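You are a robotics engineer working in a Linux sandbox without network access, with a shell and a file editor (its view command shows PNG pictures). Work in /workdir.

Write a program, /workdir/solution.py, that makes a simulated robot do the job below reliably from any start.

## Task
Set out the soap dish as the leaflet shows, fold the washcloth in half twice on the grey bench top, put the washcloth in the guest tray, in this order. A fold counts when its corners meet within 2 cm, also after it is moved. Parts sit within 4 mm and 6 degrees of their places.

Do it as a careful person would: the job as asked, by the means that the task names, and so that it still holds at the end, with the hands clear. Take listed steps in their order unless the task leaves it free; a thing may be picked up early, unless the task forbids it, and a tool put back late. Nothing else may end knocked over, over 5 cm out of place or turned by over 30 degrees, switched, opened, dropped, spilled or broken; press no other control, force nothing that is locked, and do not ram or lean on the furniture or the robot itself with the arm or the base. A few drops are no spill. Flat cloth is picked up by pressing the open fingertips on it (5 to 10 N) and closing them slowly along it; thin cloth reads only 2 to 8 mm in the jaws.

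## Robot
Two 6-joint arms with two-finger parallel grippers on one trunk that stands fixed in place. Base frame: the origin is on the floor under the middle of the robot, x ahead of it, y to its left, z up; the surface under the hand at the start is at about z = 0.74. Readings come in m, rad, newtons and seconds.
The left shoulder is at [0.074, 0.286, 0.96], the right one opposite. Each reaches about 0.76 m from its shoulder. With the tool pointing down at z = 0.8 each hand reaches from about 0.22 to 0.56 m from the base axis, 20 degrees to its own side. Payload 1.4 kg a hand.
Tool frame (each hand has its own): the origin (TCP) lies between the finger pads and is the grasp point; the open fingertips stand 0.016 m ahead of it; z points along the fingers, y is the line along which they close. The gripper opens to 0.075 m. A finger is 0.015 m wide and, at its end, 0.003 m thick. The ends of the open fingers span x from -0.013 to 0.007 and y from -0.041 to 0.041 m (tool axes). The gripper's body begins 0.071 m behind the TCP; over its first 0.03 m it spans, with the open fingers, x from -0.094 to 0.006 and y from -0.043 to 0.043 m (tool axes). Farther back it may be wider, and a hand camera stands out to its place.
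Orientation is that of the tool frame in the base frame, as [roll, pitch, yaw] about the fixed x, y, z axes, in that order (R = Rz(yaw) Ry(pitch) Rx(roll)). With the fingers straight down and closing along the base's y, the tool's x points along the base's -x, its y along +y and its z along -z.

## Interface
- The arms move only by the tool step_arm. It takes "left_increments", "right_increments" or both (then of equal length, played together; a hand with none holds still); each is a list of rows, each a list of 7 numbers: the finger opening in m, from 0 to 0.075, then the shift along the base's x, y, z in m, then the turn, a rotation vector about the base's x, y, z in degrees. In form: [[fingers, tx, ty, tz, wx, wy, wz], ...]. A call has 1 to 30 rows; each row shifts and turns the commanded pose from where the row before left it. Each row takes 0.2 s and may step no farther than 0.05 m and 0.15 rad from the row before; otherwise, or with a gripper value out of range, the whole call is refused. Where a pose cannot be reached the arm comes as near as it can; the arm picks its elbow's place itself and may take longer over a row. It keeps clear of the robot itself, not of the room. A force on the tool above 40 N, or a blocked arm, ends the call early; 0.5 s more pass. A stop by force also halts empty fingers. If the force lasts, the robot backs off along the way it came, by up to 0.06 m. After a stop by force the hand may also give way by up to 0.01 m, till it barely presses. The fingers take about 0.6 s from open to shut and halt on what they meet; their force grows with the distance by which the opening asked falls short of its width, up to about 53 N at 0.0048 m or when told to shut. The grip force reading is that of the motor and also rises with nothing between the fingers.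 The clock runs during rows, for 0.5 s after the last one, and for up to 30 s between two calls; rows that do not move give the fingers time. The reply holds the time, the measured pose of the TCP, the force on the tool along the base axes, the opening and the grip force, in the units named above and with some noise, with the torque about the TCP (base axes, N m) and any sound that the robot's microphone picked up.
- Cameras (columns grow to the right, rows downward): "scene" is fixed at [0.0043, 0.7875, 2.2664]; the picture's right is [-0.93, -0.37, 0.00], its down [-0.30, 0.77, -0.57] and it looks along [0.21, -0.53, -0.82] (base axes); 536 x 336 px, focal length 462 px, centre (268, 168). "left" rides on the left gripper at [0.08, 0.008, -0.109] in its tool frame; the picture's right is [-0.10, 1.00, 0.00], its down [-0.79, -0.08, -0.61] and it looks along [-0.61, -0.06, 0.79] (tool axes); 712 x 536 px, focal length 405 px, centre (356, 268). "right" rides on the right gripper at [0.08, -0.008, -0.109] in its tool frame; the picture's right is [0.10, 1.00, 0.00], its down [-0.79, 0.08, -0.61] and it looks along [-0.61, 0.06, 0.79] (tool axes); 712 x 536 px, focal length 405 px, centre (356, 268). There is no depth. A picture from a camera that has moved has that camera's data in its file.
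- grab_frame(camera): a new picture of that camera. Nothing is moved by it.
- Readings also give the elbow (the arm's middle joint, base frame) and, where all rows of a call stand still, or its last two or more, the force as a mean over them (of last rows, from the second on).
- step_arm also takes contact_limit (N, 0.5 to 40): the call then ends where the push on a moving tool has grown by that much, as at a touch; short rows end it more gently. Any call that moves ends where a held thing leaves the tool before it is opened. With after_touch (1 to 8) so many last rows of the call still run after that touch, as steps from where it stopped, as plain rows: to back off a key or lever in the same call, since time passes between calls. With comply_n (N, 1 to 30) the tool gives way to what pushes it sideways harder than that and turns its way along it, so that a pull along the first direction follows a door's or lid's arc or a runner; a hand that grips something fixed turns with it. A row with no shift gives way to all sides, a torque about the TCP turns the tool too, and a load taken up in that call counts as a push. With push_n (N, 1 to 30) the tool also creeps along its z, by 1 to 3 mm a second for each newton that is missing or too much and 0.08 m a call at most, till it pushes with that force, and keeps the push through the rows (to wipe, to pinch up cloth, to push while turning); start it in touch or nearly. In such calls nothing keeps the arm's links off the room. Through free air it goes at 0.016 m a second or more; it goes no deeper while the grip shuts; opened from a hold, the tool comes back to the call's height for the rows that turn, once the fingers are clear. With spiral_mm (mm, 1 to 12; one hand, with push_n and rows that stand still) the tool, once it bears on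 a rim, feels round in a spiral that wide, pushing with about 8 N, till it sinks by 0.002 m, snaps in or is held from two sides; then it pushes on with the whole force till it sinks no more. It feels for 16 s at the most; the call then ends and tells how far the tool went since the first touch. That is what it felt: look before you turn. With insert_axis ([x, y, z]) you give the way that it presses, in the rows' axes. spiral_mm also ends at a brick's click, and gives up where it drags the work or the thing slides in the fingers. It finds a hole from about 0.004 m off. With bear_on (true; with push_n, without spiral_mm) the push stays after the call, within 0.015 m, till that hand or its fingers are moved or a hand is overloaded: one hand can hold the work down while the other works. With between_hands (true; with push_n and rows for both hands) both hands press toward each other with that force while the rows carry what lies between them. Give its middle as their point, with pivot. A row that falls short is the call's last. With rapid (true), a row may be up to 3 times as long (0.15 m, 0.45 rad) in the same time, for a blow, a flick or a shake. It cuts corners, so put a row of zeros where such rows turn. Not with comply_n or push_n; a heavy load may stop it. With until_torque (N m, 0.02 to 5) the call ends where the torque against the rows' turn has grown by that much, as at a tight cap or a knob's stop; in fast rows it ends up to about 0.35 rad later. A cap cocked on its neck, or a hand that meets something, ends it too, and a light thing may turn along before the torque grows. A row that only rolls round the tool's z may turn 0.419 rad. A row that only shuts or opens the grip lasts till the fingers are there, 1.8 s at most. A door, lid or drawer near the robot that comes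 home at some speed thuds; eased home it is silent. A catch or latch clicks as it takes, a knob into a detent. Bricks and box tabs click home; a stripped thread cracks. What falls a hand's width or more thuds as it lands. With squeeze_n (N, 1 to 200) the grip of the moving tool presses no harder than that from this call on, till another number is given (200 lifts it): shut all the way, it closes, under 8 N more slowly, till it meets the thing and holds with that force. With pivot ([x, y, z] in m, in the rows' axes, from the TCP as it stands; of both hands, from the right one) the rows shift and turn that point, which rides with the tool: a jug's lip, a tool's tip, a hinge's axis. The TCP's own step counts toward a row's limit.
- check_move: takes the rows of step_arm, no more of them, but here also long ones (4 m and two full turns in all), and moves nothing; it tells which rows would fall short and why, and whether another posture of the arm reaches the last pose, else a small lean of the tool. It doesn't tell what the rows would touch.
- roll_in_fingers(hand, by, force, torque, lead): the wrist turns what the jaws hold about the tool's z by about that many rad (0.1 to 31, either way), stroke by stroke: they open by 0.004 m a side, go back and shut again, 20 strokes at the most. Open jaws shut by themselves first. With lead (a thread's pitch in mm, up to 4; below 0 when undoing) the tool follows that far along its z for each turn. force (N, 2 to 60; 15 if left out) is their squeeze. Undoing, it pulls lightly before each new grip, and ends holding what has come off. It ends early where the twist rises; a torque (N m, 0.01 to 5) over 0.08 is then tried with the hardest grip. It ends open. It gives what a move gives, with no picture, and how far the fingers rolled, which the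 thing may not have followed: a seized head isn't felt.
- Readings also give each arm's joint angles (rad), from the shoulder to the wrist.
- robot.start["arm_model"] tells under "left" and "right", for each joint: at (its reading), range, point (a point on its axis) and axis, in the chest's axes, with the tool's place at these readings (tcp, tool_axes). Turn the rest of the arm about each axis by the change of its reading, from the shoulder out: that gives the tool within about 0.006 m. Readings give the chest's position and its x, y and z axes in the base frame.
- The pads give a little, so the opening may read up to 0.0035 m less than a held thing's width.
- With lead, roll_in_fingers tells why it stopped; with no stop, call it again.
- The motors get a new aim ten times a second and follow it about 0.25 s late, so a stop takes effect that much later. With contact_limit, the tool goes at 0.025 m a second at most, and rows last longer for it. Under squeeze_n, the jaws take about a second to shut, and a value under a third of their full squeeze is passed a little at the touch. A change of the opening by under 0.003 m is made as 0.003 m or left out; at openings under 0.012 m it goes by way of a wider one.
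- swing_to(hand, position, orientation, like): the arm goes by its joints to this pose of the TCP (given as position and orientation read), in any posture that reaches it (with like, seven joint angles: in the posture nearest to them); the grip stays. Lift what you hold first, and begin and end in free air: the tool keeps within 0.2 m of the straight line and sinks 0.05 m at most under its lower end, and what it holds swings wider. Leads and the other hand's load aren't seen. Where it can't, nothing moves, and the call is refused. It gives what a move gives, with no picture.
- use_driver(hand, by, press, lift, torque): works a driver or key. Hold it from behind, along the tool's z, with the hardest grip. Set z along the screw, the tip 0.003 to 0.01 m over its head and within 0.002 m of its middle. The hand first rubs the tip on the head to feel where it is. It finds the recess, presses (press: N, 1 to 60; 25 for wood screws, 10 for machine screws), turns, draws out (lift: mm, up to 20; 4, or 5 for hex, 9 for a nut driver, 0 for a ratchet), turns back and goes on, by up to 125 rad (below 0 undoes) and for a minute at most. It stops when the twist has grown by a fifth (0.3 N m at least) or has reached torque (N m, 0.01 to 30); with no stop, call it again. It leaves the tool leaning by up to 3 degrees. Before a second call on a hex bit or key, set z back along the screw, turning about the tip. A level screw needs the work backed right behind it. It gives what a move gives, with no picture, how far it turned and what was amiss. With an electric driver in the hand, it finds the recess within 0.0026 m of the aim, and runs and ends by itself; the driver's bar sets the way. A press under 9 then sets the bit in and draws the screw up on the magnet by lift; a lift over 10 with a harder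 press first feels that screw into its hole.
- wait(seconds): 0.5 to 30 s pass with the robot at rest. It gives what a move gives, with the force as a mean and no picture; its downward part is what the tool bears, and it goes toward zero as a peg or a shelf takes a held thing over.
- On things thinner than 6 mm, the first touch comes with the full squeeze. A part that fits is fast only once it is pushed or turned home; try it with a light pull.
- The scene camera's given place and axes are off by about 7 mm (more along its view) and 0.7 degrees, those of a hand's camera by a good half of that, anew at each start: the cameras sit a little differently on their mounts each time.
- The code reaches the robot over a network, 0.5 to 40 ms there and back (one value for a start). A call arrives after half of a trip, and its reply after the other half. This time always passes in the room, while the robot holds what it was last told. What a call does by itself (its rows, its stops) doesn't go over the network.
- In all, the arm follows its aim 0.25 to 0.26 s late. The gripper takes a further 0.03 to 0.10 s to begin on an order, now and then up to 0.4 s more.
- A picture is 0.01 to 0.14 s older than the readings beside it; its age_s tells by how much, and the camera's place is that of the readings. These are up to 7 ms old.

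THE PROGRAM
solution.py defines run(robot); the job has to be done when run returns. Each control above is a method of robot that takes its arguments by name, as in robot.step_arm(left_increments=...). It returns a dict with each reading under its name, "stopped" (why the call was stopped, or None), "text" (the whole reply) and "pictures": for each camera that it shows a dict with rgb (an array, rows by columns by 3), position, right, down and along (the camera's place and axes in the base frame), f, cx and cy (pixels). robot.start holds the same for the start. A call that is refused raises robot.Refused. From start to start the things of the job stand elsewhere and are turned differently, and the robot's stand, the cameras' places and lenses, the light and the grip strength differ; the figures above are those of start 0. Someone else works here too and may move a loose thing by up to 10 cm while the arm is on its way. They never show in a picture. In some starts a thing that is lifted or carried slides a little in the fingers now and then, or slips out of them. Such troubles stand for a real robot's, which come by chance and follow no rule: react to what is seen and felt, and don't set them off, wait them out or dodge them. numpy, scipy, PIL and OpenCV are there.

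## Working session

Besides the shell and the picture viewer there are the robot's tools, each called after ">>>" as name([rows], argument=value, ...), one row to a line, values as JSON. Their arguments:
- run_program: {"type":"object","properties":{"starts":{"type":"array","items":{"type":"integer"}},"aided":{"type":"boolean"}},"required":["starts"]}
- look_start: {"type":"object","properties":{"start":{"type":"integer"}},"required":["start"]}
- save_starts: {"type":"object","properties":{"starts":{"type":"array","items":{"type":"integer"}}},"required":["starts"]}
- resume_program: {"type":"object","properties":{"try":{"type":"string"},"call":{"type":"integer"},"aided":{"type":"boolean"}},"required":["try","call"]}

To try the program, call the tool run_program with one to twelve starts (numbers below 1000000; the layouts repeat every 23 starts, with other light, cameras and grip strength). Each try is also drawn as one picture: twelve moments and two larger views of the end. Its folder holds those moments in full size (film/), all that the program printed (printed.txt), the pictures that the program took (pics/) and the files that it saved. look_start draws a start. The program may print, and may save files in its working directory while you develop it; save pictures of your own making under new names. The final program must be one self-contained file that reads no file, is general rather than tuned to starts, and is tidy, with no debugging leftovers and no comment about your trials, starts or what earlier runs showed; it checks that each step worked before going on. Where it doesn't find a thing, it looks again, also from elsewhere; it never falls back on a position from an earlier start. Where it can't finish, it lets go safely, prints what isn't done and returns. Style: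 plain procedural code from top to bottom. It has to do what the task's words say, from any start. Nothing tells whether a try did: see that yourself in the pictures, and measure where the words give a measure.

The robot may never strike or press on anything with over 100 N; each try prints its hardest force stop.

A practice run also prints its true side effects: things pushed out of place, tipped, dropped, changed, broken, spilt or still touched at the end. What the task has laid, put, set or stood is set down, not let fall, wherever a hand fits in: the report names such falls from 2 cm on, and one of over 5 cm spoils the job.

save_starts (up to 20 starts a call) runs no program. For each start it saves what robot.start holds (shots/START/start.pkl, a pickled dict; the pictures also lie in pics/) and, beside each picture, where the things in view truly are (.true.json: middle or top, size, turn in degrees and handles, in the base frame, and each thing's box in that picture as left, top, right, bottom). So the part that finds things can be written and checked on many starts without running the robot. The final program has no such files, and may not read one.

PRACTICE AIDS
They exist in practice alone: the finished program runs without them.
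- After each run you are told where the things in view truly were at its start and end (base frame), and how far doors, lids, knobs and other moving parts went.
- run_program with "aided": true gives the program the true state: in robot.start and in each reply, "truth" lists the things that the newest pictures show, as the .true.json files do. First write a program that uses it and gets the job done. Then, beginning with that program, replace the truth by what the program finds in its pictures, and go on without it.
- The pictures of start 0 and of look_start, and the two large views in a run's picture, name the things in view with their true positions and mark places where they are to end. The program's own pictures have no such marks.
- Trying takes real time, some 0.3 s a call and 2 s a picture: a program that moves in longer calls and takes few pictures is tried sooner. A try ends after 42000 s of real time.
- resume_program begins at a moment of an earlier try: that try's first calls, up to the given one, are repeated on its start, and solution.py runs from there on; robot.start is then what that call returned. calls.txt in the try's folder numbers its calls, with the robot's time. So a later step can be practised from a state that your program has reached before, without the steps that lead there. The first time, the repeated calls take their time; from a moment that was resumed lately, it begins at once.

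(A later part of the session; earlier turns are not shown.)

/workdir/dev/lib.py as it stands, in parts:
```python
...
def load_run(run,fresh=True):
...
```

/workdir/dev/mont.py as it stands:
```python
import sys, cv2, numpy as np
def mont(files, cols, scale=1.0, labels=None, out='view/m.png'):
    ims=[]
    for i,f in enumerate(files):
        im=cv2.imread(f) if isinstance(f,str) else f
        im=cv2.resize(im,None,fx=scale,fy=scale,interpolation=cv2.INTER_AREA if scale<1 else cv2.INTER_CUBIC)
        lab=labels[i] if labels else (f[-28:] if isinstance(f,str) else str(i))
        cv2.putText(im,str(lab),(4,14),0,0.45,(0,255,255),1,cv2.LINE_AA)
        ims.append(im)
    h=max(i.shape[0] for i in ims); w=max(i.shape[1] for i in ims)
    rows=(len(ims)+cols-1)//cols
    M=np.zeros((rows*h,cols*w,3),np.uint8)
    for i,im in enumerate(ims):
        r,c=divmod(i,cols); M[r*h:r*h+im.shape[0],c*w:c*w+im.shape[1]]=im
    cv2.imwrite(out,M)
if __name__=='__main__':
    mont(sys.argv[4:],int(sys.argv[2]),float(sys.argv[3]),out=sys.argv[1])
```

```bash
cd /workdir; grep -n "def pinch_log" -A14 dev/hooks.py; for k in 132 129 134 133 130 137; do echo == $k; n=$(grep -n "fold 1 at" runs/044_start$k/dbg.txt | head -1 | cut -d: -f1); sed -n "$((n-5)),$((n+9))p" runs/044_start$k/dbg.txt | cut -c1-230; done
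```

```text
82:def pinch_log(poses):
83-    out = ''
84-    for h, p in poses.items():
85-        n = hand_pose(h); d = n[0] - p[0]; close = unit(p[1][:, 1] * [1, 1, 0])
86-        out += f"{h[0]}: along {d @ close * 1000:.1f} across {d @ np.cross(close, UP) * 1000:.1f} z {d[2] * 1000:.1f} tilt {(np.arcsin(n[1][2, 1]) - np.arcsin(p[1][2, 1])) / DEG:.2f} yaw {turn_of(n[1] @ p[1].T)[2] / DEG:.1f} w {ARM[h]['width'] * 1000:.1f} | "
87-    return out
88-def bx(b): return b and f"{ps(b['pose'])} size {(b['size']*1000).round()} stray {b['stray']*1000:.0f} gaps {(b['gaps']*1000).round()} corners {(b['corners'][:, :2]*1000).round().astype(int).tolist()}"
89-_run = globals().get('run')
90-def run(robot):
91-    _run(Proxy(robot))
92-TRY = {}
93-def corner_log(tag):
94-    if not ROBOT['link'].truth.get('washcloth'): return ''
95-    look('scene'); c = true_cloth()
96-    if tag in ('quarter', 'start') or 'ORDER' not in TRY: TRY['ORDER'] = np.argsort(c[:, 2]); TRY['AX'] = np.eye(3)
== 132
[412] BOX 0 (0.4339 0.0150 0.7400 | -2.4) size [275. 274.] stray 3 gaps [3. 4. 3. 3.] corners [[292, -112], [566, -132], [577, 149], [301, 155]] 1.0187 
[413] CHECKPOINT flat call 413 cpu 40.2588
[413] WALL 60 sim 664.8000
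[416] box near (0.4335 0.0123 0.7400 | -1.9) size [278. 279.] stray 5 gaps [56. 73.  5.  6.] corners [[294, -117], [566, -137], [578, 150], [295, 153]]
[419] box near (0.4340 0.0147 0.7400 | -1.5) size [281. 279.] stray 3 gaps [ 1.  5. 68. 70.] corners [[296, -114], [570, -136], [579, 153], [291, 156]]
[419] fold 1 at ['(0.4420 0.1314 0.7400 | 88.1)', '(0.4420 -0.1051 0.7400 | -91.5)']
[422] over l: along 1.0 across -0.2 z 9.9 tilt 0.19 yaw 0.3 w 49.7 | r: along 1.3 across -0.2 z 9.3 tilt 0.04 yaw -0.1 w 49.7 | 
[425] pressed l: along -0.0 across 1.3 z 3.5 tilt 0.40 yaw -0.1 w 49.7 | r: along 1.8 across -0.2 z 3.3 tilt 0.20 yaw -0.2 w 49.7 | 
[426] closed l: along -3.7 across 0.1 z 3.2 tilt -0.37 yaw -0.2 w 3.9 | r: along 4.2 across -0.2 z 3.3 tilt 0.92 yaw -0.1 w 4.6 | 
[427] CLOTH pinched [[566, 144, 3], [549, -131, 3], [320, -123, 5], [326, 154, 3]] d03 240 d12 229 d01 276 d23 277 d02 363 d13 362 open 0.8900 top 0.0190 w [0.0039, 0.0046] t 691.1000
[429] pinched  
[432] CLOTH hanging [[571, 143, 23], [583, -126, 39], [565, -114, 8], [557, 158, 23]] d03 21 d12 38 d01 270 d23 273 d02 258 d13 286 open 0.1100 top 0.1580 w [0.0035, 0.0044] t 696.9000
[432] hanging  ['(0.5523 0.1373 0.8886 | 84.2)', '(0.5553 -0.0990 0.8894 | -83.9)']
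[434] CLOTH draped [[478, 149, 9], [470, -126, 7], [490, -109, 5], [466, 165, 3]] d03 21 d12 26 d01 275 d23 275 d02 258 d13 291 open 0.5000 top 0.0240 w [0.0037, 0.0044] t 701.6000
[434] draped l: along -2.6 across 0.8 z -1.2 tilt 0.04 yaw -0.5 w 3.7 | r: along -1.1 across 1.3 z 0.7 tilt -0.51 yaw 0.4 w 4.4 |  
== 129
[659] BOX 0 (0.4602 0.0486 0.7400 | -0.5) size [273. 277.] stray 5 gaps [3. 7. 1. 3.] corners [[320, -87], [601, -93], [592, 185], [328, 189]] 1.0181 
[660] CHECKPOINT flat call 660 cpu 45.6679
[660] WALL 120 sim 1166.0000
[663] box near (0.4614 0.0438 0.7400 | -1.8) size [278. 280.] stray 35 gaps [65. 74.  2.  1.] corners [[316, -89], [600, -104], [601, 181], [329, 187]]
[667] box near (0.4605 0.0500 0.7400 | -1.1) size [280. 286.] stray 5 gaps [ 5.  5. 65. 62.] corners [[315, -91], [602, -96], [600, 189], [326, 198]]
[667] fold 1 at ['(0.4703 0.1638 0.7400 | 88.2)', '(0.4673 -0.0734 0.7400 | -91.1)']
[673] over l: along 2.1 across 1.0 z 12.5 tilt 0.40 yaw -0.1 w 50.0 | r: along -1.0 across 1.5 z 9.9 tilt 0.09 yaw 0.5 w 50.0 | 
[676] pressed l: along 1.6 across 1.0 z 9.3 tilt 0.39 yaw 0.2 w 49.9 | r: along -0.1 across 0.4 z 4.3 tilt -0.28 yaw -0.0 w 50.0 | 
[677] closed l: along 5.9 across 2.4 z 9.0 tilt 1.23 yaw 0.2 w 4.3 | r: along -1.7 across 0.1 z 4.8 tilt -0.44 yaw -0.6 w 4.1 | 
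[678] CLOTH pinched [[375, 191, 8], [593, 173, 3], [577, -103, 3], [348, -78, 8]] d03 270 d12 276 d01 219 d23 230 d02 357 d13 351 open 0.8500 top 0.0220 w [0.0043, 0.0041] t 1191.8000
[680] pinched  
[683] CLOTH hanging [[553, 176, 20], [563, 167, 27], [569, -109, 44], [552, -98, 17]] d03 274 d12 277 d01 15 d23 34 d02 286 d13 265 open 0.1100 top 0.1570 w [0.0041, 0.004] t 1197.1000
[683] hanging  ['(0.5512 0.1573 0.8831 | 84.1)', '(0.5537 -0.0777 0.8902 | -83.4)']
[685] CLOTH draped [[458, 182, 3], [460, 172, 9], [454, -104, 9], [470, -94, 3]] d03 276 d12 276 d01 12 d23 20 d02 286 d13 266 open 0.4800 top 0.0270 w [0.0041, 0.004] t 1201.7000
[685] draped l: along -3.1 across 0.0 z 1.1 tilt -0.69 yaw -0.8 w 4.1 | r: along 1.5 across 1.2 z 2.5 tilt 0.15 yaw 0.4 w 4.0 |  
== 134
[703] BOX 0 (0.4078 0.0422 0.7400 | -1.8) size [277. 278.] stray 3 gaps [2. 3. 2. 4.] corners [[266, -92], [541, -101], [552, 178], [274, 184]] 1.0367 
[704] CHECKPOINT flat call 704 cpu 61.9787
[704] WALL 82 sim 1062.6000
[707] box near (0.4091 0.0359 0.7400 | -1.2) size [283. 286.] stray 5 gaps [60. 72.  3.  5.] corners [[266, -104], [546, -110], [555, 176], [270, 182]]
[710] box near (0.4092 0.0442 0.7400 | -2.0) size [282. 285.] stray 3 gaps [ 5.  4. 69. 59.] corners [[264, -92], [544, -104], [556, 183], [273, 191]]
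[710] fold 1 at ['(0.4176 0.1586 0.7400 | 88.8)', '(0.4133 -0.0785 0.7400 | -92.0)']
[713] over l: along -0.2 across 0.4 z 9.6 tilt -0.01 yaw -0.1 w 49.8 | r: along 0.9 across -0.9 z 9.3 tilt 0.27 yaw -0.1 w 50.0 | 
[716] pressed l: along -1.2 across 0.2 z 6.1 tilt -0.02 yaw -0.4 w 49.8 | r: along 0.7 across -1.2 z 4.7 tilt 0.16 yaw -0.3 w 50.0 | 
[717] closed l: along -0.8 across 0.8 z 5.7 tilt 0.20 yaw -0.4 w 6.2 | r: along 0.6 across -1.3 z 4.7 tilt 0.16 yaw -0.4 w 6.2 | 
[718] CLOTH pinched [[540, 165, 3], [517, -110, 5], [286, -97, 3], [300, 179, 5]] d03 240 d12 231 d01 276 d23 276 d02 365 d13 361 open 0.8900 top 0.0190 w [0.0062, 0.0062] t 1088.7000
[720] pinched  
[723] CLOTH hanging [[577, 162, 16], [566, -110, 43], [552, -111, 22], [545, 162, 14]] d03 32 d12 25 d01 274 d23 273 d02 274 d13 274 open 0.1400 top 0.1570 w [0.0036, 0.0042] t 1094.3000
[723] hanging  ['(0.5514 0.1547 0.8858 | 83.8)', '(0.5543 -0.0835 0.8885 | -84.1)']
[725] CLOTH draped [[477, 162, 10], [455, -113, 12], [463, -110, 8], [466, 167, 3]] d03 14 d12 9 d01 276 d23 277 d02 272 d13 280 open 0.4800 top 0.0230 w [0.0036, 0.0042] t 1098.9000
[725] draped l: along 2.4 across 0.3 z 1.5 tilt 0.62 yaw -0.3 w 3.6 | r: along -0.1 across 1.4 z 0.3 tilt 0.09 yaw 0.5 w 4.2 |  
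== 133
[438] BOX 0 (0.4502 0.0456 0.7400 | -0.8) size [276. 280.] stray 5 gaps [2. 7. 3. 5.] corners [[314, -88], [586, -101], [591, 184], [310, 187]] 1.0421 
[439] CHECKPOINT flat call 439 cpu 42.1982
[439] WALL 74 sim 747.4000
[443] box near (0.4513 0.0465 0.7400 | -0.7) size [276. 276.] stray 5 gaps [57. 70.  3.  5.] corners [[317, -86], [586, -97], [593, 183], [309, 186]]
[446] box near (0.4492 0.0492 0.7400 | -0.4) size [284. 294.] stray 4 gaps [ 5.  6. 64. 75.] corners [[312, -96], [589, -100], [593, 192], [303, 201]]
[446] fold 1 at ['(0.4570 0.1643 0.7400 | 89.3)', '(0.4591 -0.0779 0.7400 | -90.4)']
[448] over l: along -0.2 across 1.0 z 9.4 tilt 0.11 yaw -0.1 w 50.0 | r: along 0.5 across 0.2 z 9.7 tilt -0.01 yaw 0.1 w 49.7 | 
[451] pressed l: along 0.4 across -1.3 z 3.9 tilt 0.34 yaw 0.4 w 50.0 | r: along 0.0 across 0.4 z 3.7 tilt -0.13 yaw -0.2 w 49.7 | 
[452] closed l: along 0.9 across -1.3 z 4.2 tilt 0.51 yaw 0.4 w 6.8 | r: along -0.1 across -0.1 z 3.3 tilt -0.02 yaw -0.3 w 5.5 | 
[453] CLOTH pinched [[579, 180, 3], [572, -97, 3], [347, -97, 3], [344, 179, 6]] d03 235 d12 225 d01 277 d23 276 d02 361 d13 358 open 0.8700 top 0.0220 w [0.0068, 0.0055] t 774.1000
[455] pinched  
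[458] CLOTH hanging [[558, 179, 20], [583, -93, 44], [559, -91, 23], [548, 183, 13]] d03 13 d12 32 d01 274 d23 274 d02 270 d13 280 open 0.1000 top 0.1600 w [0.0034, 0.0048] t 779.3000
[458] hanging  ['(0.5519 0.1704 0.8844 | 83.7)', '(0.5548 -0.0699 0.8872 | -83.8)']
[460] CLOTH draped [[473, 186, 11], [459, -91, 11], [467, -85, 9], [466, 190, 3]] d03 11 d12 10 d01 277 d23 275 d02 271 d13 281 open 0.4900 top 0.0310 w [0.0035, 0.0048] t 783.9000
[460] draped l: along -1.5 across 1.2 z 2.7 tilt -0.24 yaw -0.4 w 3.5 | r: along -0.9 across 2.2 z 1.5 tilt -0.28 yaw 0.5 w 4.8 |  
== 130
[450] BOX 0 (0.4203 0.0135 0.7400 | 3.1) size [275. 281.] stray 5 gaps [3. 4. 2. 3.] corners [[292, -133], [565, -120], [551, 161], [274, 146]] 1.0435 
[451] CHECKPOINT flat call 451 cpu 45.7555
[451] WALL 76 sim 767.0000
[454] box near (0.4186 0.0155 0.7400 | 3.1) size [279. 272.] stray 2 gaps [61. 70.  2.  4.] corners [[289, -128], [562, -112], [553, 159], [270, 143]]
[457] box near (0.4198 0.0144 0.7400 | 3.4) size [280. 282.] stray 4 gaps [ 3.  5. 72. 69.] corners [[290, -133], [568, -119], [550, 163], [270, 147]]
[457] fold 1 at ['(0.4187 0.1315 0.7400 | 93.1)', '(0.4366 -0.1056 0.7400 | -86.6)']
[460] over l: along 0.2 across 1.0 z 9.6 tilt 0.13 yaw 0.0 w 49.8 | r: along -1.0 across -0.3 z 10.2 tilt -0.09 yaw -0.1 w 49.5 | 
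[463] pressed l: along 1.4 across -1.7 z 6.0 tilt 0.13 yaw 0.1 w 49.8 | r: along -0.2 across 0.5 z 4.5 tilt -0.27 yaw -0.2 w 49.5 | 
[464] closed l: along -0.7 across -1.0 z 5.8 tilt -0.26 yaw 0.0 w 3.9 | r: along -1.0 across -0.1 z 5.0 tilt -0.39 yaw -0.3 w 6.3 | 
[465] CLOTH pinched [[525, 158, 3], [550, -120, 5], [317, -139, 5], [292, 137, 6]] d03 234 d12 234 d01 279 d23 277 d02 363 d13 364 open 0.8900 top 0.0170 w [0.0039, 0.0063] t 793.2000
[467] pinched  
[470] CLOTH hanging [[543, 163, 37], [552, -114, 24], [539, -119, 20], [532, 152, 17]] d03 25 d12 14 d01 277 d23 271 d02 283 d13 267 open 0.1300 top 0.1550 w [0.0036, 0.0036] t 798.9000
[470] hanging  ['(0.5513 0.1407 0.8865 | 84.2)', '(0.5539 -0.0996 0.8877 | -83.7)']
[472] CLOTH draped [[445, 164, 9], [469, -113, 10], [467, -119, 3], [456, 159, 3]] d03 13 d12 9 d01 278 d23 278 d02 284 d13 272 open 0.4800 top 0.0230 w [0.0036, 0.0039] t 803.8000
[472] draped l: along 1.5 across -1.4 z 0.7 tilt 0.66 yaw -0.3 w 3.6 | r: along -5.0 across 0.7 z 2.8 tilt -0.82 yaw 0.5 w 3.9 |  
== 137
[362] BOX 0 (0.4022 0.1075 0.7400 | -0.1) size [277. 279.] stray 3 gaps [2. 4. 3. 3.] corners [[264, -31], [541, -33], [541, 247], [263, 247]] 1.0447 
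[363] CHECKPOINT flat call 363 cpu 36.5291
[363] WALL 55 sim 584.9000
[366] box near (0.4023 0.1032 0.7400 | 1.2) size [282. 286.] stray 7 gaps [56. 67.  3.  8.] corners [[269, -43], [543, -37], [544, 249], [254, 244]]
[369] box near (0.4034 0.1144 0.7400 | -0.7) size [283. 292.] stray 3 gaps [ 3.  4. 69. 71.] corners [[261, -29], [543, -34], [547, 259], [262, 262]]
[369] fold 1 at ['(0.4053 0.2266 0.7400 | 91.2)', '(0.4110 -0.0116 0.7400 | -90.7)']
[372] over l: along 1.1 across 0.8 z 10.2 tilt 0.23 yaw 0.1 w 50.4 | r: along 0.2 across 0.2 z 10.1 tilt 0.13 yaw -0.0 w 49.9 | 
[375] pressed l: along 2.0 across -0.8 z 4.4 tilt 0.35 yaw 0.3 w 50.4 | r: along 0.7 across -0.4 z 4.3 tilt -0.16 yaw -0.1 w 49.9 | 
[376] closed l: along 1.9 across -0.8 z 4.2 tilt 0.40 yaw 0.1 w 4.2 | r: along 1.4 across 0.5 z 4.3 tilt 0.02 yaw 0.1 w 7.3 | 
[377] CLOTH pinched [[528, 248, 3], [533, -30, 3], [298, -32, 3], [304, 244, 4]] d03 224 d12 235 d01 278 d23 276 d02 362 d13 357 open 0.8800 top 0.0170 w [0.0042, 0.0073] t 610.6000
[379] pinched  
[382] CLOTH hanging [[581, 233, 29], [570, -45, 27], [565, -46, 22], [549, 226, 17]] d03 35 d12 7 d01 278 d23 273 d02 280 d13 272 open 0.1100 top 0.1590 w [0.0039, 0.0055] t 616.2000
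[382] hanging  ['(0.5520 0.2143 0.8854 | 84.4)', '(0.5531 -0.0249 0.8898 | -83.8)']
[384] CLOTH draped [[472, 236, 9], [478, -42, 10], [476, -43, 4], [475, 233, 3]] d03 7 d12 6 d01 278 d23 276 d02 279 d13 275 open 0.4600 top 0.0260 w [0.0039, 0.0055] t 621.0000
[384] draped l: along 1.1 across 1.6 z 2.1 tilt 0.80 yaw -0.6 w 3.9 | r: along -0.2 across 3.3 z 2.5 tilt -0.07 yaw 0.1 w 5.5 |  
```

```bash
cd /workdir; python3 dev/f8.py 032 041 042 043 2>&1 | cut -c1-175; cat src/30_survey.py | sed -n 1,183p
```

```text
032_start46    call  765 | L: len 273 far   -4 near  26 -> near-far [-6, 1]    | R: len 260 far  -14 near  34 -> near-far [-4, 0]    size [274. 275.] stray 4 gaps [3. 5. 4. 4.
032_start47    call  391 | L: len 271 far  -23 near  24 -> near-far [5, -5]    | R: len 278 far  -18 near  29 -> near-far [-5, -7]   size [278. 275.] stray 4 gaps [2. 5. 4. 0.
032_start48    call  457 | L: len 274 far  -16 near  19 -> near-far [-5, 3]    | R: len 270 far  -15 near  15 -> near-far [2, 1]     size [277. 274.] stray 4 gaps [3. 5. 3. 1.
032_start50    call  638 | L: len 273 far  -13 near  17 -> near-far [-7, 4]    | R: len 273 far  -16 near  15 -> near-far [-10, 2]   size [274. 278.] stray 8 gaps [5. 0. 4. 0.
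032_start52    call  472 | L: len 272 far  -18 near  16 -> near-far [-2, -1]   | R: len 272 far  -19 near  16 -> near-far [-2, -1]   size [277. 273.] stray 4 gaps [1. 4. 4. 4.
032_start52    call  763 | L: len 272 far   -9 near  23 -> near-far [-6, -3]   | R: len 273 far  -15 near  16 -> near-far [-9, -6]   size [278. 275.] stray 5 gaps [1. 4. 5. 4.
032_start55    call  379 | L: len 273 far  -13 near  20 -> near-far [-10, 8]   | R: len 271 far  -15 near  20 -> near-far [3, 6]     size [276. 276.] stray 3 gaps [1. 4. 3. 3.
032_start58    call  408 | L: len 272 far  -10 near  19 -> near-far [-9, 4]    | R: len 271 far  -17 near  17 -> near-far [1, 3]     size [275. 276.] stray 7 gaps [7. 6. 2. 3.
032_start61    call  416 | L: len 272 far  -33 near  21 -> near-far [-3, 0]    | R: len 274 far  -11 near  22 -> near-far [-1, 0]    size [276. 278.] stray 3 gaps [0. 5. 3. 1.
032_start63    call  488 | L: len 271 far  -21 near  19 -> near-far [6, -5]    | R: len 267 far  -19 near  22 -> near-far [-1, -5]   size [277. 279.] stray 6 gaps [3. 1. 5. 7.
032_start65    call  417 | L: len 269 far  -24 near  21 -> near-far [8, -4]    | R: len 273 far  -11 near  20 -> near-far [-4, -5]   size [276. 279.] stray 6 gaps [4. 3. 4. 1.
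032_start68    call  397 | L: len 274 far  -18 near  20 -> near-far [4, -2]    | R: len 271 far  -13 near  15 -> near-far [-2, -4]   size [277. 273.] stray 3 gaps [0. 5. 3. 2.
041_start70    call  483 | L: len 274 far  -14 near  19 -> near-far [-6, 4]    | R: len 261 far  -19 near  21 -> near-far [1, 4]     size [276. 279.] stray 5 gaps [3. 4. 6. 5.
041_start72    call  405 | L: len 270 far  -19 near  15 -> near-far [-3, -2]   | R: len 273 far  -14 near  20 -> near-far [-5, -2]   size [277. 277.] stray 5 gaps [0. 4. 2. 3.
041_start74    call  368 | L: len 270 far  -20 near  22 -> near-far [-6, 5]    | R: len 273 far  -18 near  21 -> near-far [2, 5]     size [276. 276.] stray 6 gaps [5. 6. 2. 2.
041_start76    call  430 | L: len 272 far  -19 near  14 -> near-far [-6, -1]   | R: len 272 far  -18 near  19 -> near-far [-1, 0]    size [277. 277.] stray 3 gaps [2. 5. 2. 4.
041_start77    call  428 | L: len 275 far  -17 near  24 -> near-far [-4, 3]    | R: len 270 far  -20 near  17 -> near-far [1, 1]     size [276. 275.] stray 4 gaps [2. 6. 1. 2.
041_start77    call  643 | L: len 271 far  -18 near  16 -> near-far [0, 1]     | R: len 275 far  -24 near  25 -> near-far [2, 0]     size [277. 278.] stray 4 gaps [4. 2. 4. 1.
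041_start79    call  413 | L: len 273 far  -24 near  16 -> near-far [4, -2]    | R: len 273 far  -17 near  17 -> near-far [-2, 0]    size [276. 277.] stray 7 gaps [7. 4. 3. 4.
041_start80    call  605 | L: len 270 far  -22 near  20 -> near-far [-57, -6]  | R: len 272 far  -16 near  25 -> near-far [-56, 0]   size [273. 275.] stray 5 gaps [0. 4. 3. 1.
041_start83    call  458 | L: len 276 far  -16 near  24 -> near-far [0, -3]    | R: len 266 far  -13 near  24 -> near-far [-7, -4]   size [274. 278.] stray 4 gaps [5. 5. 4. 5.
041_start83    call  597 | L: len 270 far  -18 near  16 -> near-far [1, 2]     | R: len 274 far  -18 near  20 -> near-far [1, 5]     size [276. 279.] stray 3 gaps [2. 4. 4. 2.
041_start85    call  462 | L: len 273 far   -6 near  25 -> near-far [-4, 9]    | R: len 272 far  -22 near  22 -> near-far [4, 9]     size [278. 275.] stray 7 gaps [7. 6. 3. 1.
041_start87    call  482 | L: len 270 far  -12 near  19 -> near-far [-4, -1]   | R: len 270 far  -14 near  16 -> near-far [-1, 0]    size [276. 280.] stray 5 gaps [3. 5. 7. 1.
041_start89    call  546 | L: len 272 far  -15 near  37 -> near-far [-2, 7]    | R: len 275 far  -17 near  27 -> near-far [9, 9]     size [279. 279.] stray 5 gaps [2. 3. 3. 6.
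042_start101   call  361 | L: len 259 far  -12 near  21 -> near-far [1, 0]     | R: len 272 far  -18 near  26 -> near-far [-2, -1]   size [274. 269.] stray 6 gaps [0. 6. 5. 2.
042_start104   call  409 | L: len 274 far  -14 near  18 -> near-far [-9, -1]   | R: len 269 far  -17 near  19 -> near-far [-7, -1]   size [276. 277.] stray 6 gaps [3. 5. 3. 1.
042_start105   call  377 | L: len 267 far  -15 near  13 -> near-far [-7, 5]    | R: len 272 far  -19 near  29 -> near-far [-6, 6]    size [278. 278.] stray 7 gaps [7. 5. 2. 4.
042_start107   call  419 | L: len 276 far  -18 near  16 -> near-far [-7, -1]   | R: len 273 far  -16 near  16 -> near-far [-7, 2]    size [278. 278.] stray 4 gaps [1. 3. 3. 3.
042_start109   call  438 | L: len 271 far  -19 near  12 -> near-far [-6, 11]   | R: len 274 far  -18 near  24 -> near-far [4, 10]    size [278. 276.] stray 4 gaps [4. 4. 3. 3.
042_start111   call  439 | L: len 275 far   -3 near  32 -> near-far [-10, -2]  | R: len 268 far  -18 near  19 -> near-far [-8, -2]   size [275. 275.] stray 5 gaps [1. 5. 2. 3.
042_start114   call  504 | L: len 274 far  -12 near  19 -> near-far [-9, -1]   | R: len 271 far  -17 near  18 -> near-far [-6, 0]    size [278. 277.] stray 4 gaps [1. 3. 4. 4.
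042_start90    call  466 | L: len 273 far  -30 near  24 -> near-far [-3, 1]    | R: len 273 far  -14 near  21 -> near-far [-5, -1]   size [277. 277.] stray 4 gaps [2. 4. 4. 5.
042_start92    call  394 | L: len 272 far  -14 near  28 -> near-far [-11, 0]   | R: len 273 far  -16 near  22 -> near-far [-7, 4]    size [277. 280.] stray 5 gaps [6. 6. 5. 3.
042_start92    call  641 | L: len 268 far   -6 near  23 -> near-far [-6, -3]   | R: len 278 far  -20 near  22 -> near-far [-5, -3]   size [275. 277.] stray 7 gaps [3. 2. 1. 1.
042_start94    call  508 | L: len 274 far  -17 near  18 -> near-far [-11, 1]   | R: len 271 far  -15 near  20 -> near-far [-12, 0]   size [276. 276.] stray 5 gaps [4. 4. 3. 2.
042_start98    call  467 | L: len 262 far  -23 near  13 -> near-far [5, 13]    | R: len 278 far  -21 near  15 -> near-far [30, 10]   size [275. 271.] stray 6 gaps [3. 8. 4. 5.
043_start115   call  559 | L: len 273 far  -15 near  20 -> near-far [-7, -1]   | R: len 270 far  -14 near  17 -> near-far [-6, 0]    size [278. 278.] stray 3 gaps [3. 3. 4. 2.
043_start118   call  482 | L: len 272 far  -14 near  19 -> near-far [-3, 8]    | R: len 265 far  -16 near  25 -> near-far [2, 8]     size [276. 278.] stray 3 gaps [3. 2. 5. 3.
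043_start120   call  471 | L: len 274 far  -15 near  33 -> near-far [-13, 21]  | R: len 227 far  -18 near -21 -> near-far [34, 22]   size [269. 276.] stray 7 gaps [4. 8. 2. 7.
043_start121   call  384 | L: len 272 far  -18 near  25 -> near-far [5, -2]    | R: len 270 far  -21 near  17 -> near-far [5, -7]    size [275. 271.] stray 4 gaps [1. 5. 5. 3.
043_start122   call  388 | L: len 274 far  -17 near  17 -> near-far [-6, -1]   | R: len 274 far  -14 near  24 -> near-far [-7, 3]    size [278. 276.] stray 6 gaps [6. 4. 1. 4.
043_start122   call  483 | L: len 271 far  -17 near  23 -> near-far [1, -6]    | R: len 271 far   -9 near  21 -> near-far [-5, -3]   size [275. 275.] stray 4 gaps [1. 2. 0. 3.
043_start123   call  438 | L: len 276 far  -27 near  31 -> near-far [-4, 9]    | R: len 267 far  -19 near   8 -> near-far [20, 8]    size [278. 274.] stray 4 gaps [2. 4. 3. 3.
043_start124   call  574 | L: len 258 far  -11 near   5 -> near-far [22, -7]   | R: len 272 far  -22 near  22 -> near-far [6, -9]    size [271. 268.] stray 8 gaps [6. 7. 4. 2.
043_start125   call  356 | L: len 274 far  -27 near  22 -> near-far [3, -5]    | R: len 273 far  -16 near  21 -> near-far [-6, -2]   size [277. 279.] stray 5 gaps [6. 3. 3. 5.
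043_start96    call  510 | L: len 269 far  -25 near  15 -> near-far [19, -6]   | R: len 266 far  -22 near  15 -> near-far [11, -7]   size [275. 278.] stray 5 gaps [4. 3. 3. 6.


# ------------------------------------------------------------------ looking round

def bearing(hand, point):
    away = point - ARM[hand]["point"][0]
    return np.arctan2(away[1], away[0])


def view_pose(hand, target, distance, axes, above):
    """The pose from which the camera sees the target at this angle above its axis."""
    place, camera_axes = ARM[hand]["camera"]
    return target - axes @ (distance * camera_axes @ [0, -np.sin(above), np.cos(above)] + place), axes


def go_look(hand, target, distance, swing=0.0, lean=-15 * DEG, side=0.0, above=6 * DEG, floor=0.85):
    """Takes a picture of the target from the free pose in reach that is most like the one asked."""
    park(OTHER[hand])
    costs, poses = [], []
    for farther in (0, -0.03, 0.04, 0.08, 0.13, 0.2, 0.3):
        for share in (1, 0.75, 0.5, 0.25, 0):
            for more in np.arange(-20, 56, 5) * DEG:
                axes = tool_axes(bearing(hand, target) + swing * share, lean + more, side * share)
                pose = view_pose(hand, target, distance + farther, axes, above)
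                if pose[0][2] >= floor and 0.16 < pose[0][0] < 0.57 and -27 * DEG < lean + more < 35 * DEG:
                    costs.append((farther / 0.06) ** 2 + ((1 - share) / 0.4) ** 2 + (more / (15 * DEG)) ** 2)
                    poses.append(pose)
    if not poses:
        return None
    costs = np.where(joints_for(hand, poses)[1] > 0.03, costs, np.inf)
    if np.isinf(costs.min()):
        return None
    travel(hand, poses[costs.argmin()], 0.86)
    return still_look(hand)


def still_look(hand):
    """A picture from the hand's camera once the arm has come to rest."""
    for _ in range(3):
        before = hand_pose(hand)
        set_grip(hand, ARM[hand]["grip"], 1)
        if miss(hand, before) < 0.0005:
            break
    return look(hand)


def nearest_hand(point):
    return min(HANDS, key=lambda hand: np.linalg.norm((point - ARM[hand]["point"][0])[:2]))


def turned_like(pose, model):
    """The pose or its half turn, whichever is more like the model."""
    return pose if pose[1][:, 0] @ model[1][:, 0] > 0 else compose(pose, flat_pose(0, 0, 0, np.pi))


def measure(view, name, guess, radius=0.05):
    """Measures a thing that stands upright within radius of the guess; None if it doesn't show there."""
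    if view is None:
        return None
    sure = is_calibrated(view["camera"])
    spread = np.r_[0.01, 0.01, 0.004, DEG, DEG, 5 * DEG] * (1 if sure else [2, 2, 4, 4, 4, 1])
    starts = [guess] + [turned_like(pose, guess) for pose in candidates([view], name, 2, guess[0], radius, guess[0][2])]
    if name == "tray" and name not in THINGS:
        starts += [compose(pose, flat_pose(0, 0, 0, np.pi)) for pose in starts]
    search = 0.02 if name == "tray" and not sure else 0.007
    others = {other: pose for other, pose in THINGS.items() if other not in (name, "tray")
              and np.linalg.norm(pose[0] - guess[0]) > 0.04}
    return best_fit(view, name, starts, spread, search, others, least_share(name, guess[0]), 150 if name == "tray" else 30)


def sight(hand, name, guess, distance, *angles, **options):
    """Goes to look at a thing on the bench, and notes it if it is there."""
    view = go_look(hand, guess[0] + 0.01 * UP, distance, *angles, **options)
    found = measure(view, name, guess, 0.07)
    if found:
        note_sight(view, name, found)
    return found and view


def overview(hand, shift=0.0):
    """Pictures of this hand's half of the work place."""
    side = 1 if hand == "left" else -1
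    views = [go_look(hand, np.array([x, side * y, BENCH_Z]), distance, swing * side + shift, lean, above=14 * DEG, floor=0.89)
             for x, y, distance, swing, lean in ((0.27, 0.15, 0.33, -0.3, -0.4), (0.50, 0.26, 0.43, 0.0, 0.0),
                                                 (0.55, 0.0, 0.45, 0.2, 0.1))]
    return [view for view in views if view]


def confirm(name, guess):
    """Whether the thing stands on the bench top at the guess, in two pictures from different sides."""
    if name != "tray" and on_wood(guess[0]):
        return False
    hand = "right" if name == "tray" else nearest_hand(guess[0])
    distance, floor = (0.32, 0.85) if name == "tray" else (0.23, 0.82)
    known = THINGS.pop(name, None), MARKS.pop(name, None), len(SIGHTS)
    if known[1] and apart(known[0], guess) < 0.01:
        THINGS[name], MARKS[name] = known[:2]
    if sight(hand, name, guess, distance, -20 * DEG, floor=floor):
        mark = MARKS[name]
        for swing in (40 * DEG, -55 * DEG):
            if sight(hand, name, THINGS[name], distance, swing, floor=floor) and MARKS[name] is mark:
                return True
    del SIGHTS[known[2]:]
    THINGS.pop(name, None)
    MARKS.pop(name, None)
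    return False


def find(name, views=()):
    """Looks for a thing on the bench: where it was, in these views, then in new ones from elsewhere."""
    if name in THINGS and confirm(name, levelled(THINGS[name], BENCH_Z)):
        return True
    for shift in (None, 0.0, 0.6, -0.6):
        if shift is not None:
            views = overview("left", shift) + overview("right", shift) + [look("scene")]
        for guess in candidates(views, name, 4) if views else []:
            if confirm(name, guess):
                return True
    return False


def bench_edge(views, axis, inner, outer, across):
    """The first long straight edge of the grey top on the way from inner to outer along this axis."""
    along = np.arange(inner, outer, np.sign(outer - inner) * CELL)
    grid = np.stack(np.meshgrid(along, np.arange(*across, CELL), indexing="ij"), -1)[..., ::1 - 2 * axis]
    total, weight = 0.0, 15.0
    for view in views:
        light, shown = from_above(view, view["log"], BENCH_Z, grid)
        grey = from_above(view, colourful(view), BENCH_Z, grid)[0] < 0.12
        shown = (shown[4:] > 0) & (shown[:-4] > 0) & grey[:-4]
        step = np.clip((light[4:] - light[:-4]) / 0.2, -1, 1) * shown[..., None]
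        total, weight = total + abs(step.sum(1)).max(1), weight + shown.sum(1)
    score = ndimage.gaussian_filter1d(total / weight, 1.5)
    peaks = (score == ndimage.maximum_filter1d(score, 15)) & (score > 0.65 * score.max())
    dbg("edge", axis, along[2:-2][peaks], score[peaks], score[:max(1, peaks.argmax() - 8)].max())
    return along[2 + peaks.argmax()]


def beside(name):
    """For each cell of the grid, about how far it lies outside a thing."""
    position, axes = THINGS[name]
    return (abs((GRID - position[:2]) @ axes[:2, :2]) - SHAPES[name]["size"][:2] / 2).max(2)


def map_bench(views):
    """Notes the bench top's edges, and the cells on which something coloured other than the known things lies."""
    total, weight = 0.0, 0.01
    for view in views:
        colour, shown = from_above(refresh(view), colourful(view), BENCH_Z + 0.005)
        total, weight = total + shown * (colour > 0.15), weight + shown
    BENCH["taken"] = (total / weight > 0.6) & (np.min([beside(name) for name in THINGS], axis=0) > 0.015)
    BENCH["front"] = bench_edge(views, 0, 0.38, 0.12, (-0.45, 0.2))
    BENCH["left"] = bench_edge(views, 1, 0.15, 0.55, (BENCH["front"] + 0.02, 0.75))


def survey():
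    """Calibrates the cameras and arms on the tray and the parts, and finds the bench top's edges."""
    views = {hand: overview(hand) for hand in HANDS}
    park("right")
    scene = look("scene")
    for hand in HANDS:
        calibrate_camera(hand, views[hand])
    if not find("tray", [refresh(view) for view in views["left"] + views["right"]] + [scene]):
        return False
    for hand, stands in (("right", ((0.30, 45, 10, 12), (0.26, 0, 10, -15), (0.28, -50, 0, 0), (0.33, -40, -25, 12))),
                         ("left", ((0.42, 0, -20, 0), (0.36, 25, -10, 12), (0.34, -35, -10, -12), (0.28, -10, 0, 0)))):
        for distance, *angles in stands:
            view = sight(hand, "tray", THINGS["tray"], distance, *np.array(angles) * DEG, floor=0.88 if hand == "left" else 0.85)
            views[hand] += [view] if view else []
    for hand in HANDS:
        calibrate_camera(hand, views[hand])
    calibrate()
    views = views["left"] + views["right"]
    map_bench(views)
    for name in PARTS:
        if not find(name, [refresh(view) for view in views] + [scene]):
            return False
    for hand in HANDS:
        for name in PARTS:
            if hand != nearest_hand(THINGS[name][0]):
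                sight(hand, name, THINGS[name], 0.25, floor=0.85)
    map_bench(views)
    return True
```

```bash
cd /workdir; cat dev/lib.py | head -60; awk -F'[][]' '$2>=440 && $2<=480' runs/044_start134/dbg.txt | cut -c1-200; ls runs/044_start134/pics | awk -F_ '$1>=450 && $1<=470' | tr '\n' ' '; ls runs/044_start134/*.pkl
```

```text
import glob,pickle,sys,json,os
for _f in sorted(glob.glob('/workdir/src/*.py')): exec(compile(open(_f).read(),_f,'exec'))
np.set_printoptions(precision=4,suppress=True,linewidth=200)
from mont import mont
class Fake:
    def __init__(s,st): s.start=st
def shot(s): return pickle.load(open(f'/workdir/shots/{s}/start.pkl','rb'))
NAMES={'tray':'guest tray','dish':'soap dish','rest':'slatted soap rest','soap':'soap bar'}
def truth_poses(things):
    o={}
    for n,m in NAMES.items():
        for t in things:
            if t['name']==m and 'centre' in t: o[n]=flat_pose(*t['centre'][:2],t['foot_top_z'][0],t['yaw']*DEG)
    return o
def layout(s):
    T=json.load(open(f'/workdir/shots/{s%23}/pics/000_scene.true.json'))['things'];return truth_poses(T),T
def overlay(view,items,im=None,zoom=1):
    im=cv2.resize(view['rgb'][...,::-1],None,fx=zoom,fy=zoom,interpolation=cv2.INTER_CUBIC) if im is None else im
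    for name,pose,col in items:
        P,_,_=visible_edges(view,name,pose,{})
        for u in (project(view,P)+0.5)*zoom-0.5: cv2.circle(im,(int(round(u[0])),int(round(u[1]))),0 if zoom<2 else 1,col,-1)
    return im
def dbg(*a): print(*[(f'{x:.4f}' if isinstance(x,(float,np.floating)) else x) for x in a])
def checkpoint(n): pass
def ps(p): return f'({p[0][0]:.4f} {p[0][1]:.4f} {p[0][2]:.4f} | {yaw_of(p[1])/DEG:.1f})'
def load_run(run,fresh=True):
    d=f'/workdir/runs/{run}'
    arm,vs=pickle.load(open(d+'/views.pkl','rb'))
    ARM.clear();ARM.update(arm);THINGS.clear();MARKS.clear();SIGHTS.clear()
    files=[f for f in sorted(glob.glob(d+'/pics/*.png'),key=lambda f:int(os.path.basename(f).split('_')[0])) if not os.path.basename(f).startswith('000')]
    out=[]
    for v,f in zip(vs,files):
        assert f.endswith(v['camera']+'.png'),(f,v['camera'])
        rgb=cv2.imread(f)[...,::-1].copy()
        w=dict(v,rgb=rgb,file=f,log=np.log(cv2.GaussianBlur(rgb.astype(np.float32),(0,0),0.8)+6))
        w['true']=truth_poses(list(v['truth'].values()))
        if v['camera'] in HANDS:
            h=v['camera']; ARM[h]['error']=v['error'][h]; ARM[h]['camera']=v['mount'][h]; refresh(w)
        else: w['blind']=np.zeros(rgb.shape[:2],bool)
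        out.append(w)
    return out
def use(v):
    for h in HANDS: ARM[h]['error']=v['error'][h]; ARM[h]['camera']=v['mount'][h]; ARM[h]['q']=v['qs'][h]; ARM[h]['width']=v['widths'][h]
    BENCH.update(v.get('bench',{}))
def true_lie(n): return ''
[440] plan soap [(3.4, 'right', -15, None)]
[445] fits soap right [(0.62, 52), (0.58, 52)]
[445] take soap (0.5514 -0.0389 0.7371 | 149.4) hand (0.5621 -0.0447 0.7934 | -30.9)
[448] fits soap right [(0.58, 52), (0.46, 52)]
[448] take soap (0.5480 -0.0355 0.7365 | 149.9) hand (0.5507 -0.0394 0.7699 | -30.5)
[453] grip at [-0.9412 -0.8458 -1.3319] 0.0019
[454] width 0.0417
[458] fits soap right [(0.47, 34), (0.5, 40), (0.19, 26), (0.42, 33), (0.22, 32)]
[458] held soap [-3.9092 -4.2578 -0.5966] [ 0.406   1.4978 -0.2231]
[461] fits soap right [(0.53, 40), (0.45, 42), (0.51, 37), (0.72, 29), (0.39, 38)]
[461] held soap [2.3895 0.2462 5.4378] [  0.1378 -11.9393   0.5145]
[461] fits tray right [(0.79, 140), (0.59, 157), (0.58, 117), (0.67, 128), (0.75, 138)]
[461] tray in view (array([ 2.4235, -0.6177,  0.9136]), array([ 0.3133, -0.4732, -0.1217]))
[461] fits dish right [(1.0, 18)]
[461] dish in view None
[461] lies soap [ 8.6392 -0.5866 34.622 ] [  0.7346 -12.4087   1.0523] TRUE [-5.4 -3.3 13. ] yaw 1.0 tilt 1
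[470] fits soap right [(0.59, 29)]
[470] fits soap right [(0.59, 29), (0.48, 33), (0.33, 30), (0.48, 33), (0.42, 36)]
[470] held soap [ 3.3637 -0.2601 -3.3175] [-0.1084 -2.3235  0.1404]
[470] fits dish right [None]
[470] dish in view None
[470] lies soap [ 0.9617 -0.8012 16.8117] [-0.817   0.601   0.0358] TRUE [ 5.  -2.6  0. ] yaw -1.0 tilt 1
[479] fits soap right [(0.58, 31)]
[479] fits soap right [(0.58, 31), (0.33, 30), (0.11, 27), (0.68, 28), (0.49, 39)]
[479] held soap [ 2.5077  0.7261 -0.8182] [  0.007  -10.9056  -0.6276]
[479] fits dish right [None]
[479] dish in view None
[479] lies soap [-2.0282 -2.3921 14.718 ] [-0.9446 -7.9002 -0.3408] TRUE [9.8 0.4 0. ] yaw 0.0 tilt 1
453_left.json 453_left.png 455_scene.json 455_scene.png 458_left.json 458_left.png 461_left.json 461_left.png 465_left.json 465_left.png 468_left.json 468_left.png runs/044_start134/state_dish.pkl
runs/044_start134/state_flat.pkl
runs/044_start134/state_half.pkl
runs/044_start134/state_parts.pkl
runs/044_start134/state_quarter.pkl
runs/044_start134/state_rest.pkl
runs/044_start134/state_stowed.pkl
runs/044_start134/state_survey.pkl
runs/044_start134/views.pkl
```

```bash
cd /workdir; grep -n "^def fit" -A75 src/20_see.py | cut -d- -f2- | head -150
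```

```text
294:def fit(view, name, pose, spread, search=0.006, others=None):
    """Lays a thing's edges on those of the picture, starting from a pose that is known to about spread
    (shift and turn in its own axes). Gives the pose, the share of edge points that fit and their normal
    equations, or None if too little of it shows."""
    prior, others, reach = pose, others or {}, 3.5
    if name == "tray":
        reach = max(reach, search * view["f"] / np.linalg.norm(pose[0] - view["pose"][0]))
    else:
        pose = best_shift(view, name, pose, spread, search, others)
    for reach in [max(2.5, reach * 0.7 ** i) for i in range(3 + int(np.log(reach / 2.5) / 0.357))]:
        edges = edge_profiles(view, name, pose, others, reach)
        if not edges:
            return None
        offsets = edge_offsets(*edges[:2], edges[3], reach)
        found = ~np.isnan(offsets)
        offsets, slopes = offsets[found], edges[2][found]
        away = np.r_[pose[1].T @ (pose[0] - prior[0]), turn_of(prior[1].T @ pose[1])]
        step = np.zeros(6)
        for width in np.array([1.0, 0.5, 0.3, 0.25, 0.25]) * reach:
            weight = 1 / (1 + ((offsets - slopes @ step) / width) ** 2) ** 2 / max(1.0, reach / 4) ** 2
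            normal = slopes.T @ (slopes * weight[:, None])
            step = np.linalg.solve(normal + np.diag(spread ** -2.0), slopes.T @ (weight * offsets) - away / spread ** 2)
        pose = compose(pose, (step[:3], turn(step[3:])))
    rest = offsets - slopes @ step
    near = abs(rest) < np.maximum(1.0, 0.0005 * np.linalg.norm(slopes[:, :3], axis=1))
    return {"pose": pose, "share": near.sum() / len(found), "count": len(found),
            "normal": normal, "pull": slopes.T @ (weight * rest)}


def least_share(name, place):
    """The share of its edges that has to fit for a thing to count as seen."""
    return 0.5 if name != "rest" else 0.32 if on_wood(place) else 0.42


def best_fit(view, name, starts, spread, search, others, share, count):
    """The best of the fits from these starts, if it has at least this share of at least so many points."""
    fits = [fit(view, name, start, spread, search, others) for start in starts]
    dbg("fits", name, view["camera"], [f and (round(float(f["share"]), 2), f["count"]) for f in fits])
    return max((f for f in fits if f and f["share"] > share and f["count"] > count),
               key=lambda f: f["share"], default=None)


# ------------------------------------------------------------------ searching the bench

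CELL = 0.002


def grid_over(low, high, cell=CELL):
    return np.stack(np.meshgrid(*(np.arange(a, b, cell) for a, b in zip(low, high)), indexing="ij"), -1)


GRID = grid_over((0.12, -0.70), (0.86, 0.56))


def bench_margin(points):
    """How far these points lie inside the bench top's front and left edges."""
    return np.minimum(points[..., 0] - BENCH.get("front", 0.0), BENCH.get("left", 1.0) - points[..., 1])


def from_above(view, image, z, grid=GRID):
    """An image redrawn on a grid at the level z, and how well the view shows each cell."""
    points = np.dstack([grid, np.full(grid.shape[:2], z)])
    pixels = project(view, points)
    clear = np.pad(~view["blind"][2:-2, 2:-2], 2).astype(np.float32)
    rays = points - view["pose"][0]
    steep = -rays[..., 2] / np.linalg.norm(rays, axis=2)
    shown = (sample(clear, pixels) > 0.99) & (rays @ view["pose"][1][:, 2] > 0.03) & (steep > 0.3)
    return sample(image, pixels), (shown * steep ** 2).astype(np.float32)


def colourful(view):
    """How far each pixel's colour is from the bench top's grey."""
    tint = cv2.blur(view["log"] - view["log"].mean(2, keepdims=True), (3, 3))
    some = tint[::4, ::4][~view["blind"][::4, ::4]]
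    return np.linalg.norm(tint - np.median(some[np.linalg.norm(some, axis=1) <= np.percentile(np.linalg.norm(some, axis=1), 40)], axis=0), axis=2)
```

```bash
cd /workdir/dev; cat > t_slip.py <<'E'
from lib import *
V=load_run('044_start134')
print(V[0].keys())
c=[(i,v.get('n'),v['camera'],os.path.basename(v['file'])) for i,v in enumerate(V) if v.get('n') and 445<=v['n']<=480]
print(c)
E
python3 t_slip.py; sed -n 1,60p hooks.py | cut -c1-220
```

```text
dict_keys(['n', 'camera', 'q', 'width', 'f', 'centre', 'pose', 'truth', 'error', 'mount', 'qs', 'widths', 'things', 'bench', 'rgb', 'file', 'log', 'true', 'hand', 'blind'])
[(100, 445, 'right', '489_right.png'), (101, 448, 'right', '492_right.png'), (102, 458, 'right', '503_right.png'), (103, 461, 'right', '506_right.png'), (104, 470, 'right', '515_right.png'), (105, 479, 'right', '524_right.png')]
# ---------------- dev hooks (never in the final file)
import pickle, os, time, json, traceback
np.set_printoptions(precision=4, suppress=True, linewidth=220)
_LOG = open('dbg.txt', 'w')
_FLOG = open('force.txt', 'w')
_T0 = time.process_time()
def dbg(*a):
    n = ROBOT['link'].n if ROBOT else 0
    print(f'[{n}]', *[(f'{x:.4f}' if isinstance(x, (float, np.floating)) else x) for x in a], file=_LOG, flush=True)
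def ps(p): return f'({p[0][0]:.4f} {p[0][1]:.4f} {p[0][2]:.4f} | {yaw_of(p[1])/DEG:.1f})'
class Proxy:
    def __init__(s, robot, n=0):
        s.r = robot; s.start = robot.start; s.Refused = robot.Refused; s.n = n; s.truth = {}; s.note(robot.start)
    def note(s, r):
        for t in r.get('truth') or []:
            s.truth[t['name'] + ('' if 'centre' in t else ' top')] = t
    def __getattr__(s, name):
        f = getattr(s.r, name)
        def g(**k):
            r = f(**k); s.n += 1; s.note(r)
            if name != 'grab_frame' and 'left_contact_force' in r:
                print(s.n, round(r['time_s'], 1), *[(h[0], np.round(r[h + '_contact_force']).tolist(), np.round(np.array(r[h + '_joint angles'])[JOINTS], 2).tolist(), r[h + '_grip_width']) for h in HANDS if h + '_increme
            if r.get('stopped') or 'out of reach' in r.get('text', ''):
                dbg('STOP', r.get('stopped'), [l[:300] for l in r['text'].split('\n') if not l.startswith(('left_', 'right_', 'chest', 'time_s', 'stopped'))])
            for line in r.get('text', '').split('\n'):
                if 'heard' in line.lower() or 'sound' in line.lower() or 'thud' in line.lower(): dbg('SOUND', line[:200])
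            return r
        return g
_NAMES = {'tray': 'guest tray', 'dish': 'soap dish', 'rest': 'slatted soap rest', 'soap': 'soap bar'}
def true_pose(n):
    t = ROBOT['link'].truth.get(_NAMES[n])
    return t and flat_pose(*t['centre'][:2], t['foot_top_z'][0], t['yaw'] * DEG)
def true_lie(n):
    p, t = true_pose(n), true_pose('tray')
    if not p or not t: return ''
    tr = ROBOT['link'].truth[_NAMES[n]]; o = compose(inverse(seat_of(n, t)), p)
    return f"TRUE {(o[0] * 1000).round(1)} yaw {wrap(yaw_of(o[1]), np.pi) / DEG:.1f} tilt {tr['tilt']}"
def true_cloth():
    t = ROBOT['link'].truth.get('washcloth')
    return t and np.array(t['own_corners'])
_VIEWS = []
_look = look
def look(camera):
    v = _look(camera); L = ROBOT['link']
    _VIEWS.append({'n': L.n, 'camera': camera, 'q': v.get('q'), 'width': v.get('width'), 'f': v['f'], 'centre': v['centre'], 'pose': v['pose'],
                   'truth': dict(L.truth), 'error': {h: ARM[h]['error'] for h in HANDS}, 'mount': {h: ARM[h]['camera'] for h in HANDS},
                   'qs': {h: ARM[h]['q'] for h in HANDS}, 'widths': {h: ARM[h]['width'] for h in HANDS},
                   'things': dict(THINGS), 'bench': dict(BENCH)})
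    v['n'] = L.n
    pickle.dump((ARM, _VIEWS), open('views.pkl', 'wb'))
    return v
def checkpoint(name):
    L = ROBOT['link']
    set_grip('left', ARM['left']['grip'], 1)
    pickle.dump((ARM, THINGS, MARKS, SIGHTS, BENCH, L.n, L.truth), open(f'state_{name}.pkl', 'wb'))
    dbg('CHECKPOINT', name, 'call', L.n, 'cpu', time.process_time() - _T0)
def restore(robot, path):
    a, t, m, s, b, n, truth = pickle.load(open(path, 'rb'))
    ARM.update(a); THINGS.update(t); MARKS.update(m); SIGHTS.extend(s); BENCH.update(b)
    ROBOT['link'] = Proxy(robot, n); ROBOT['link'].truth = truth | ROBOT['link'].truth
```

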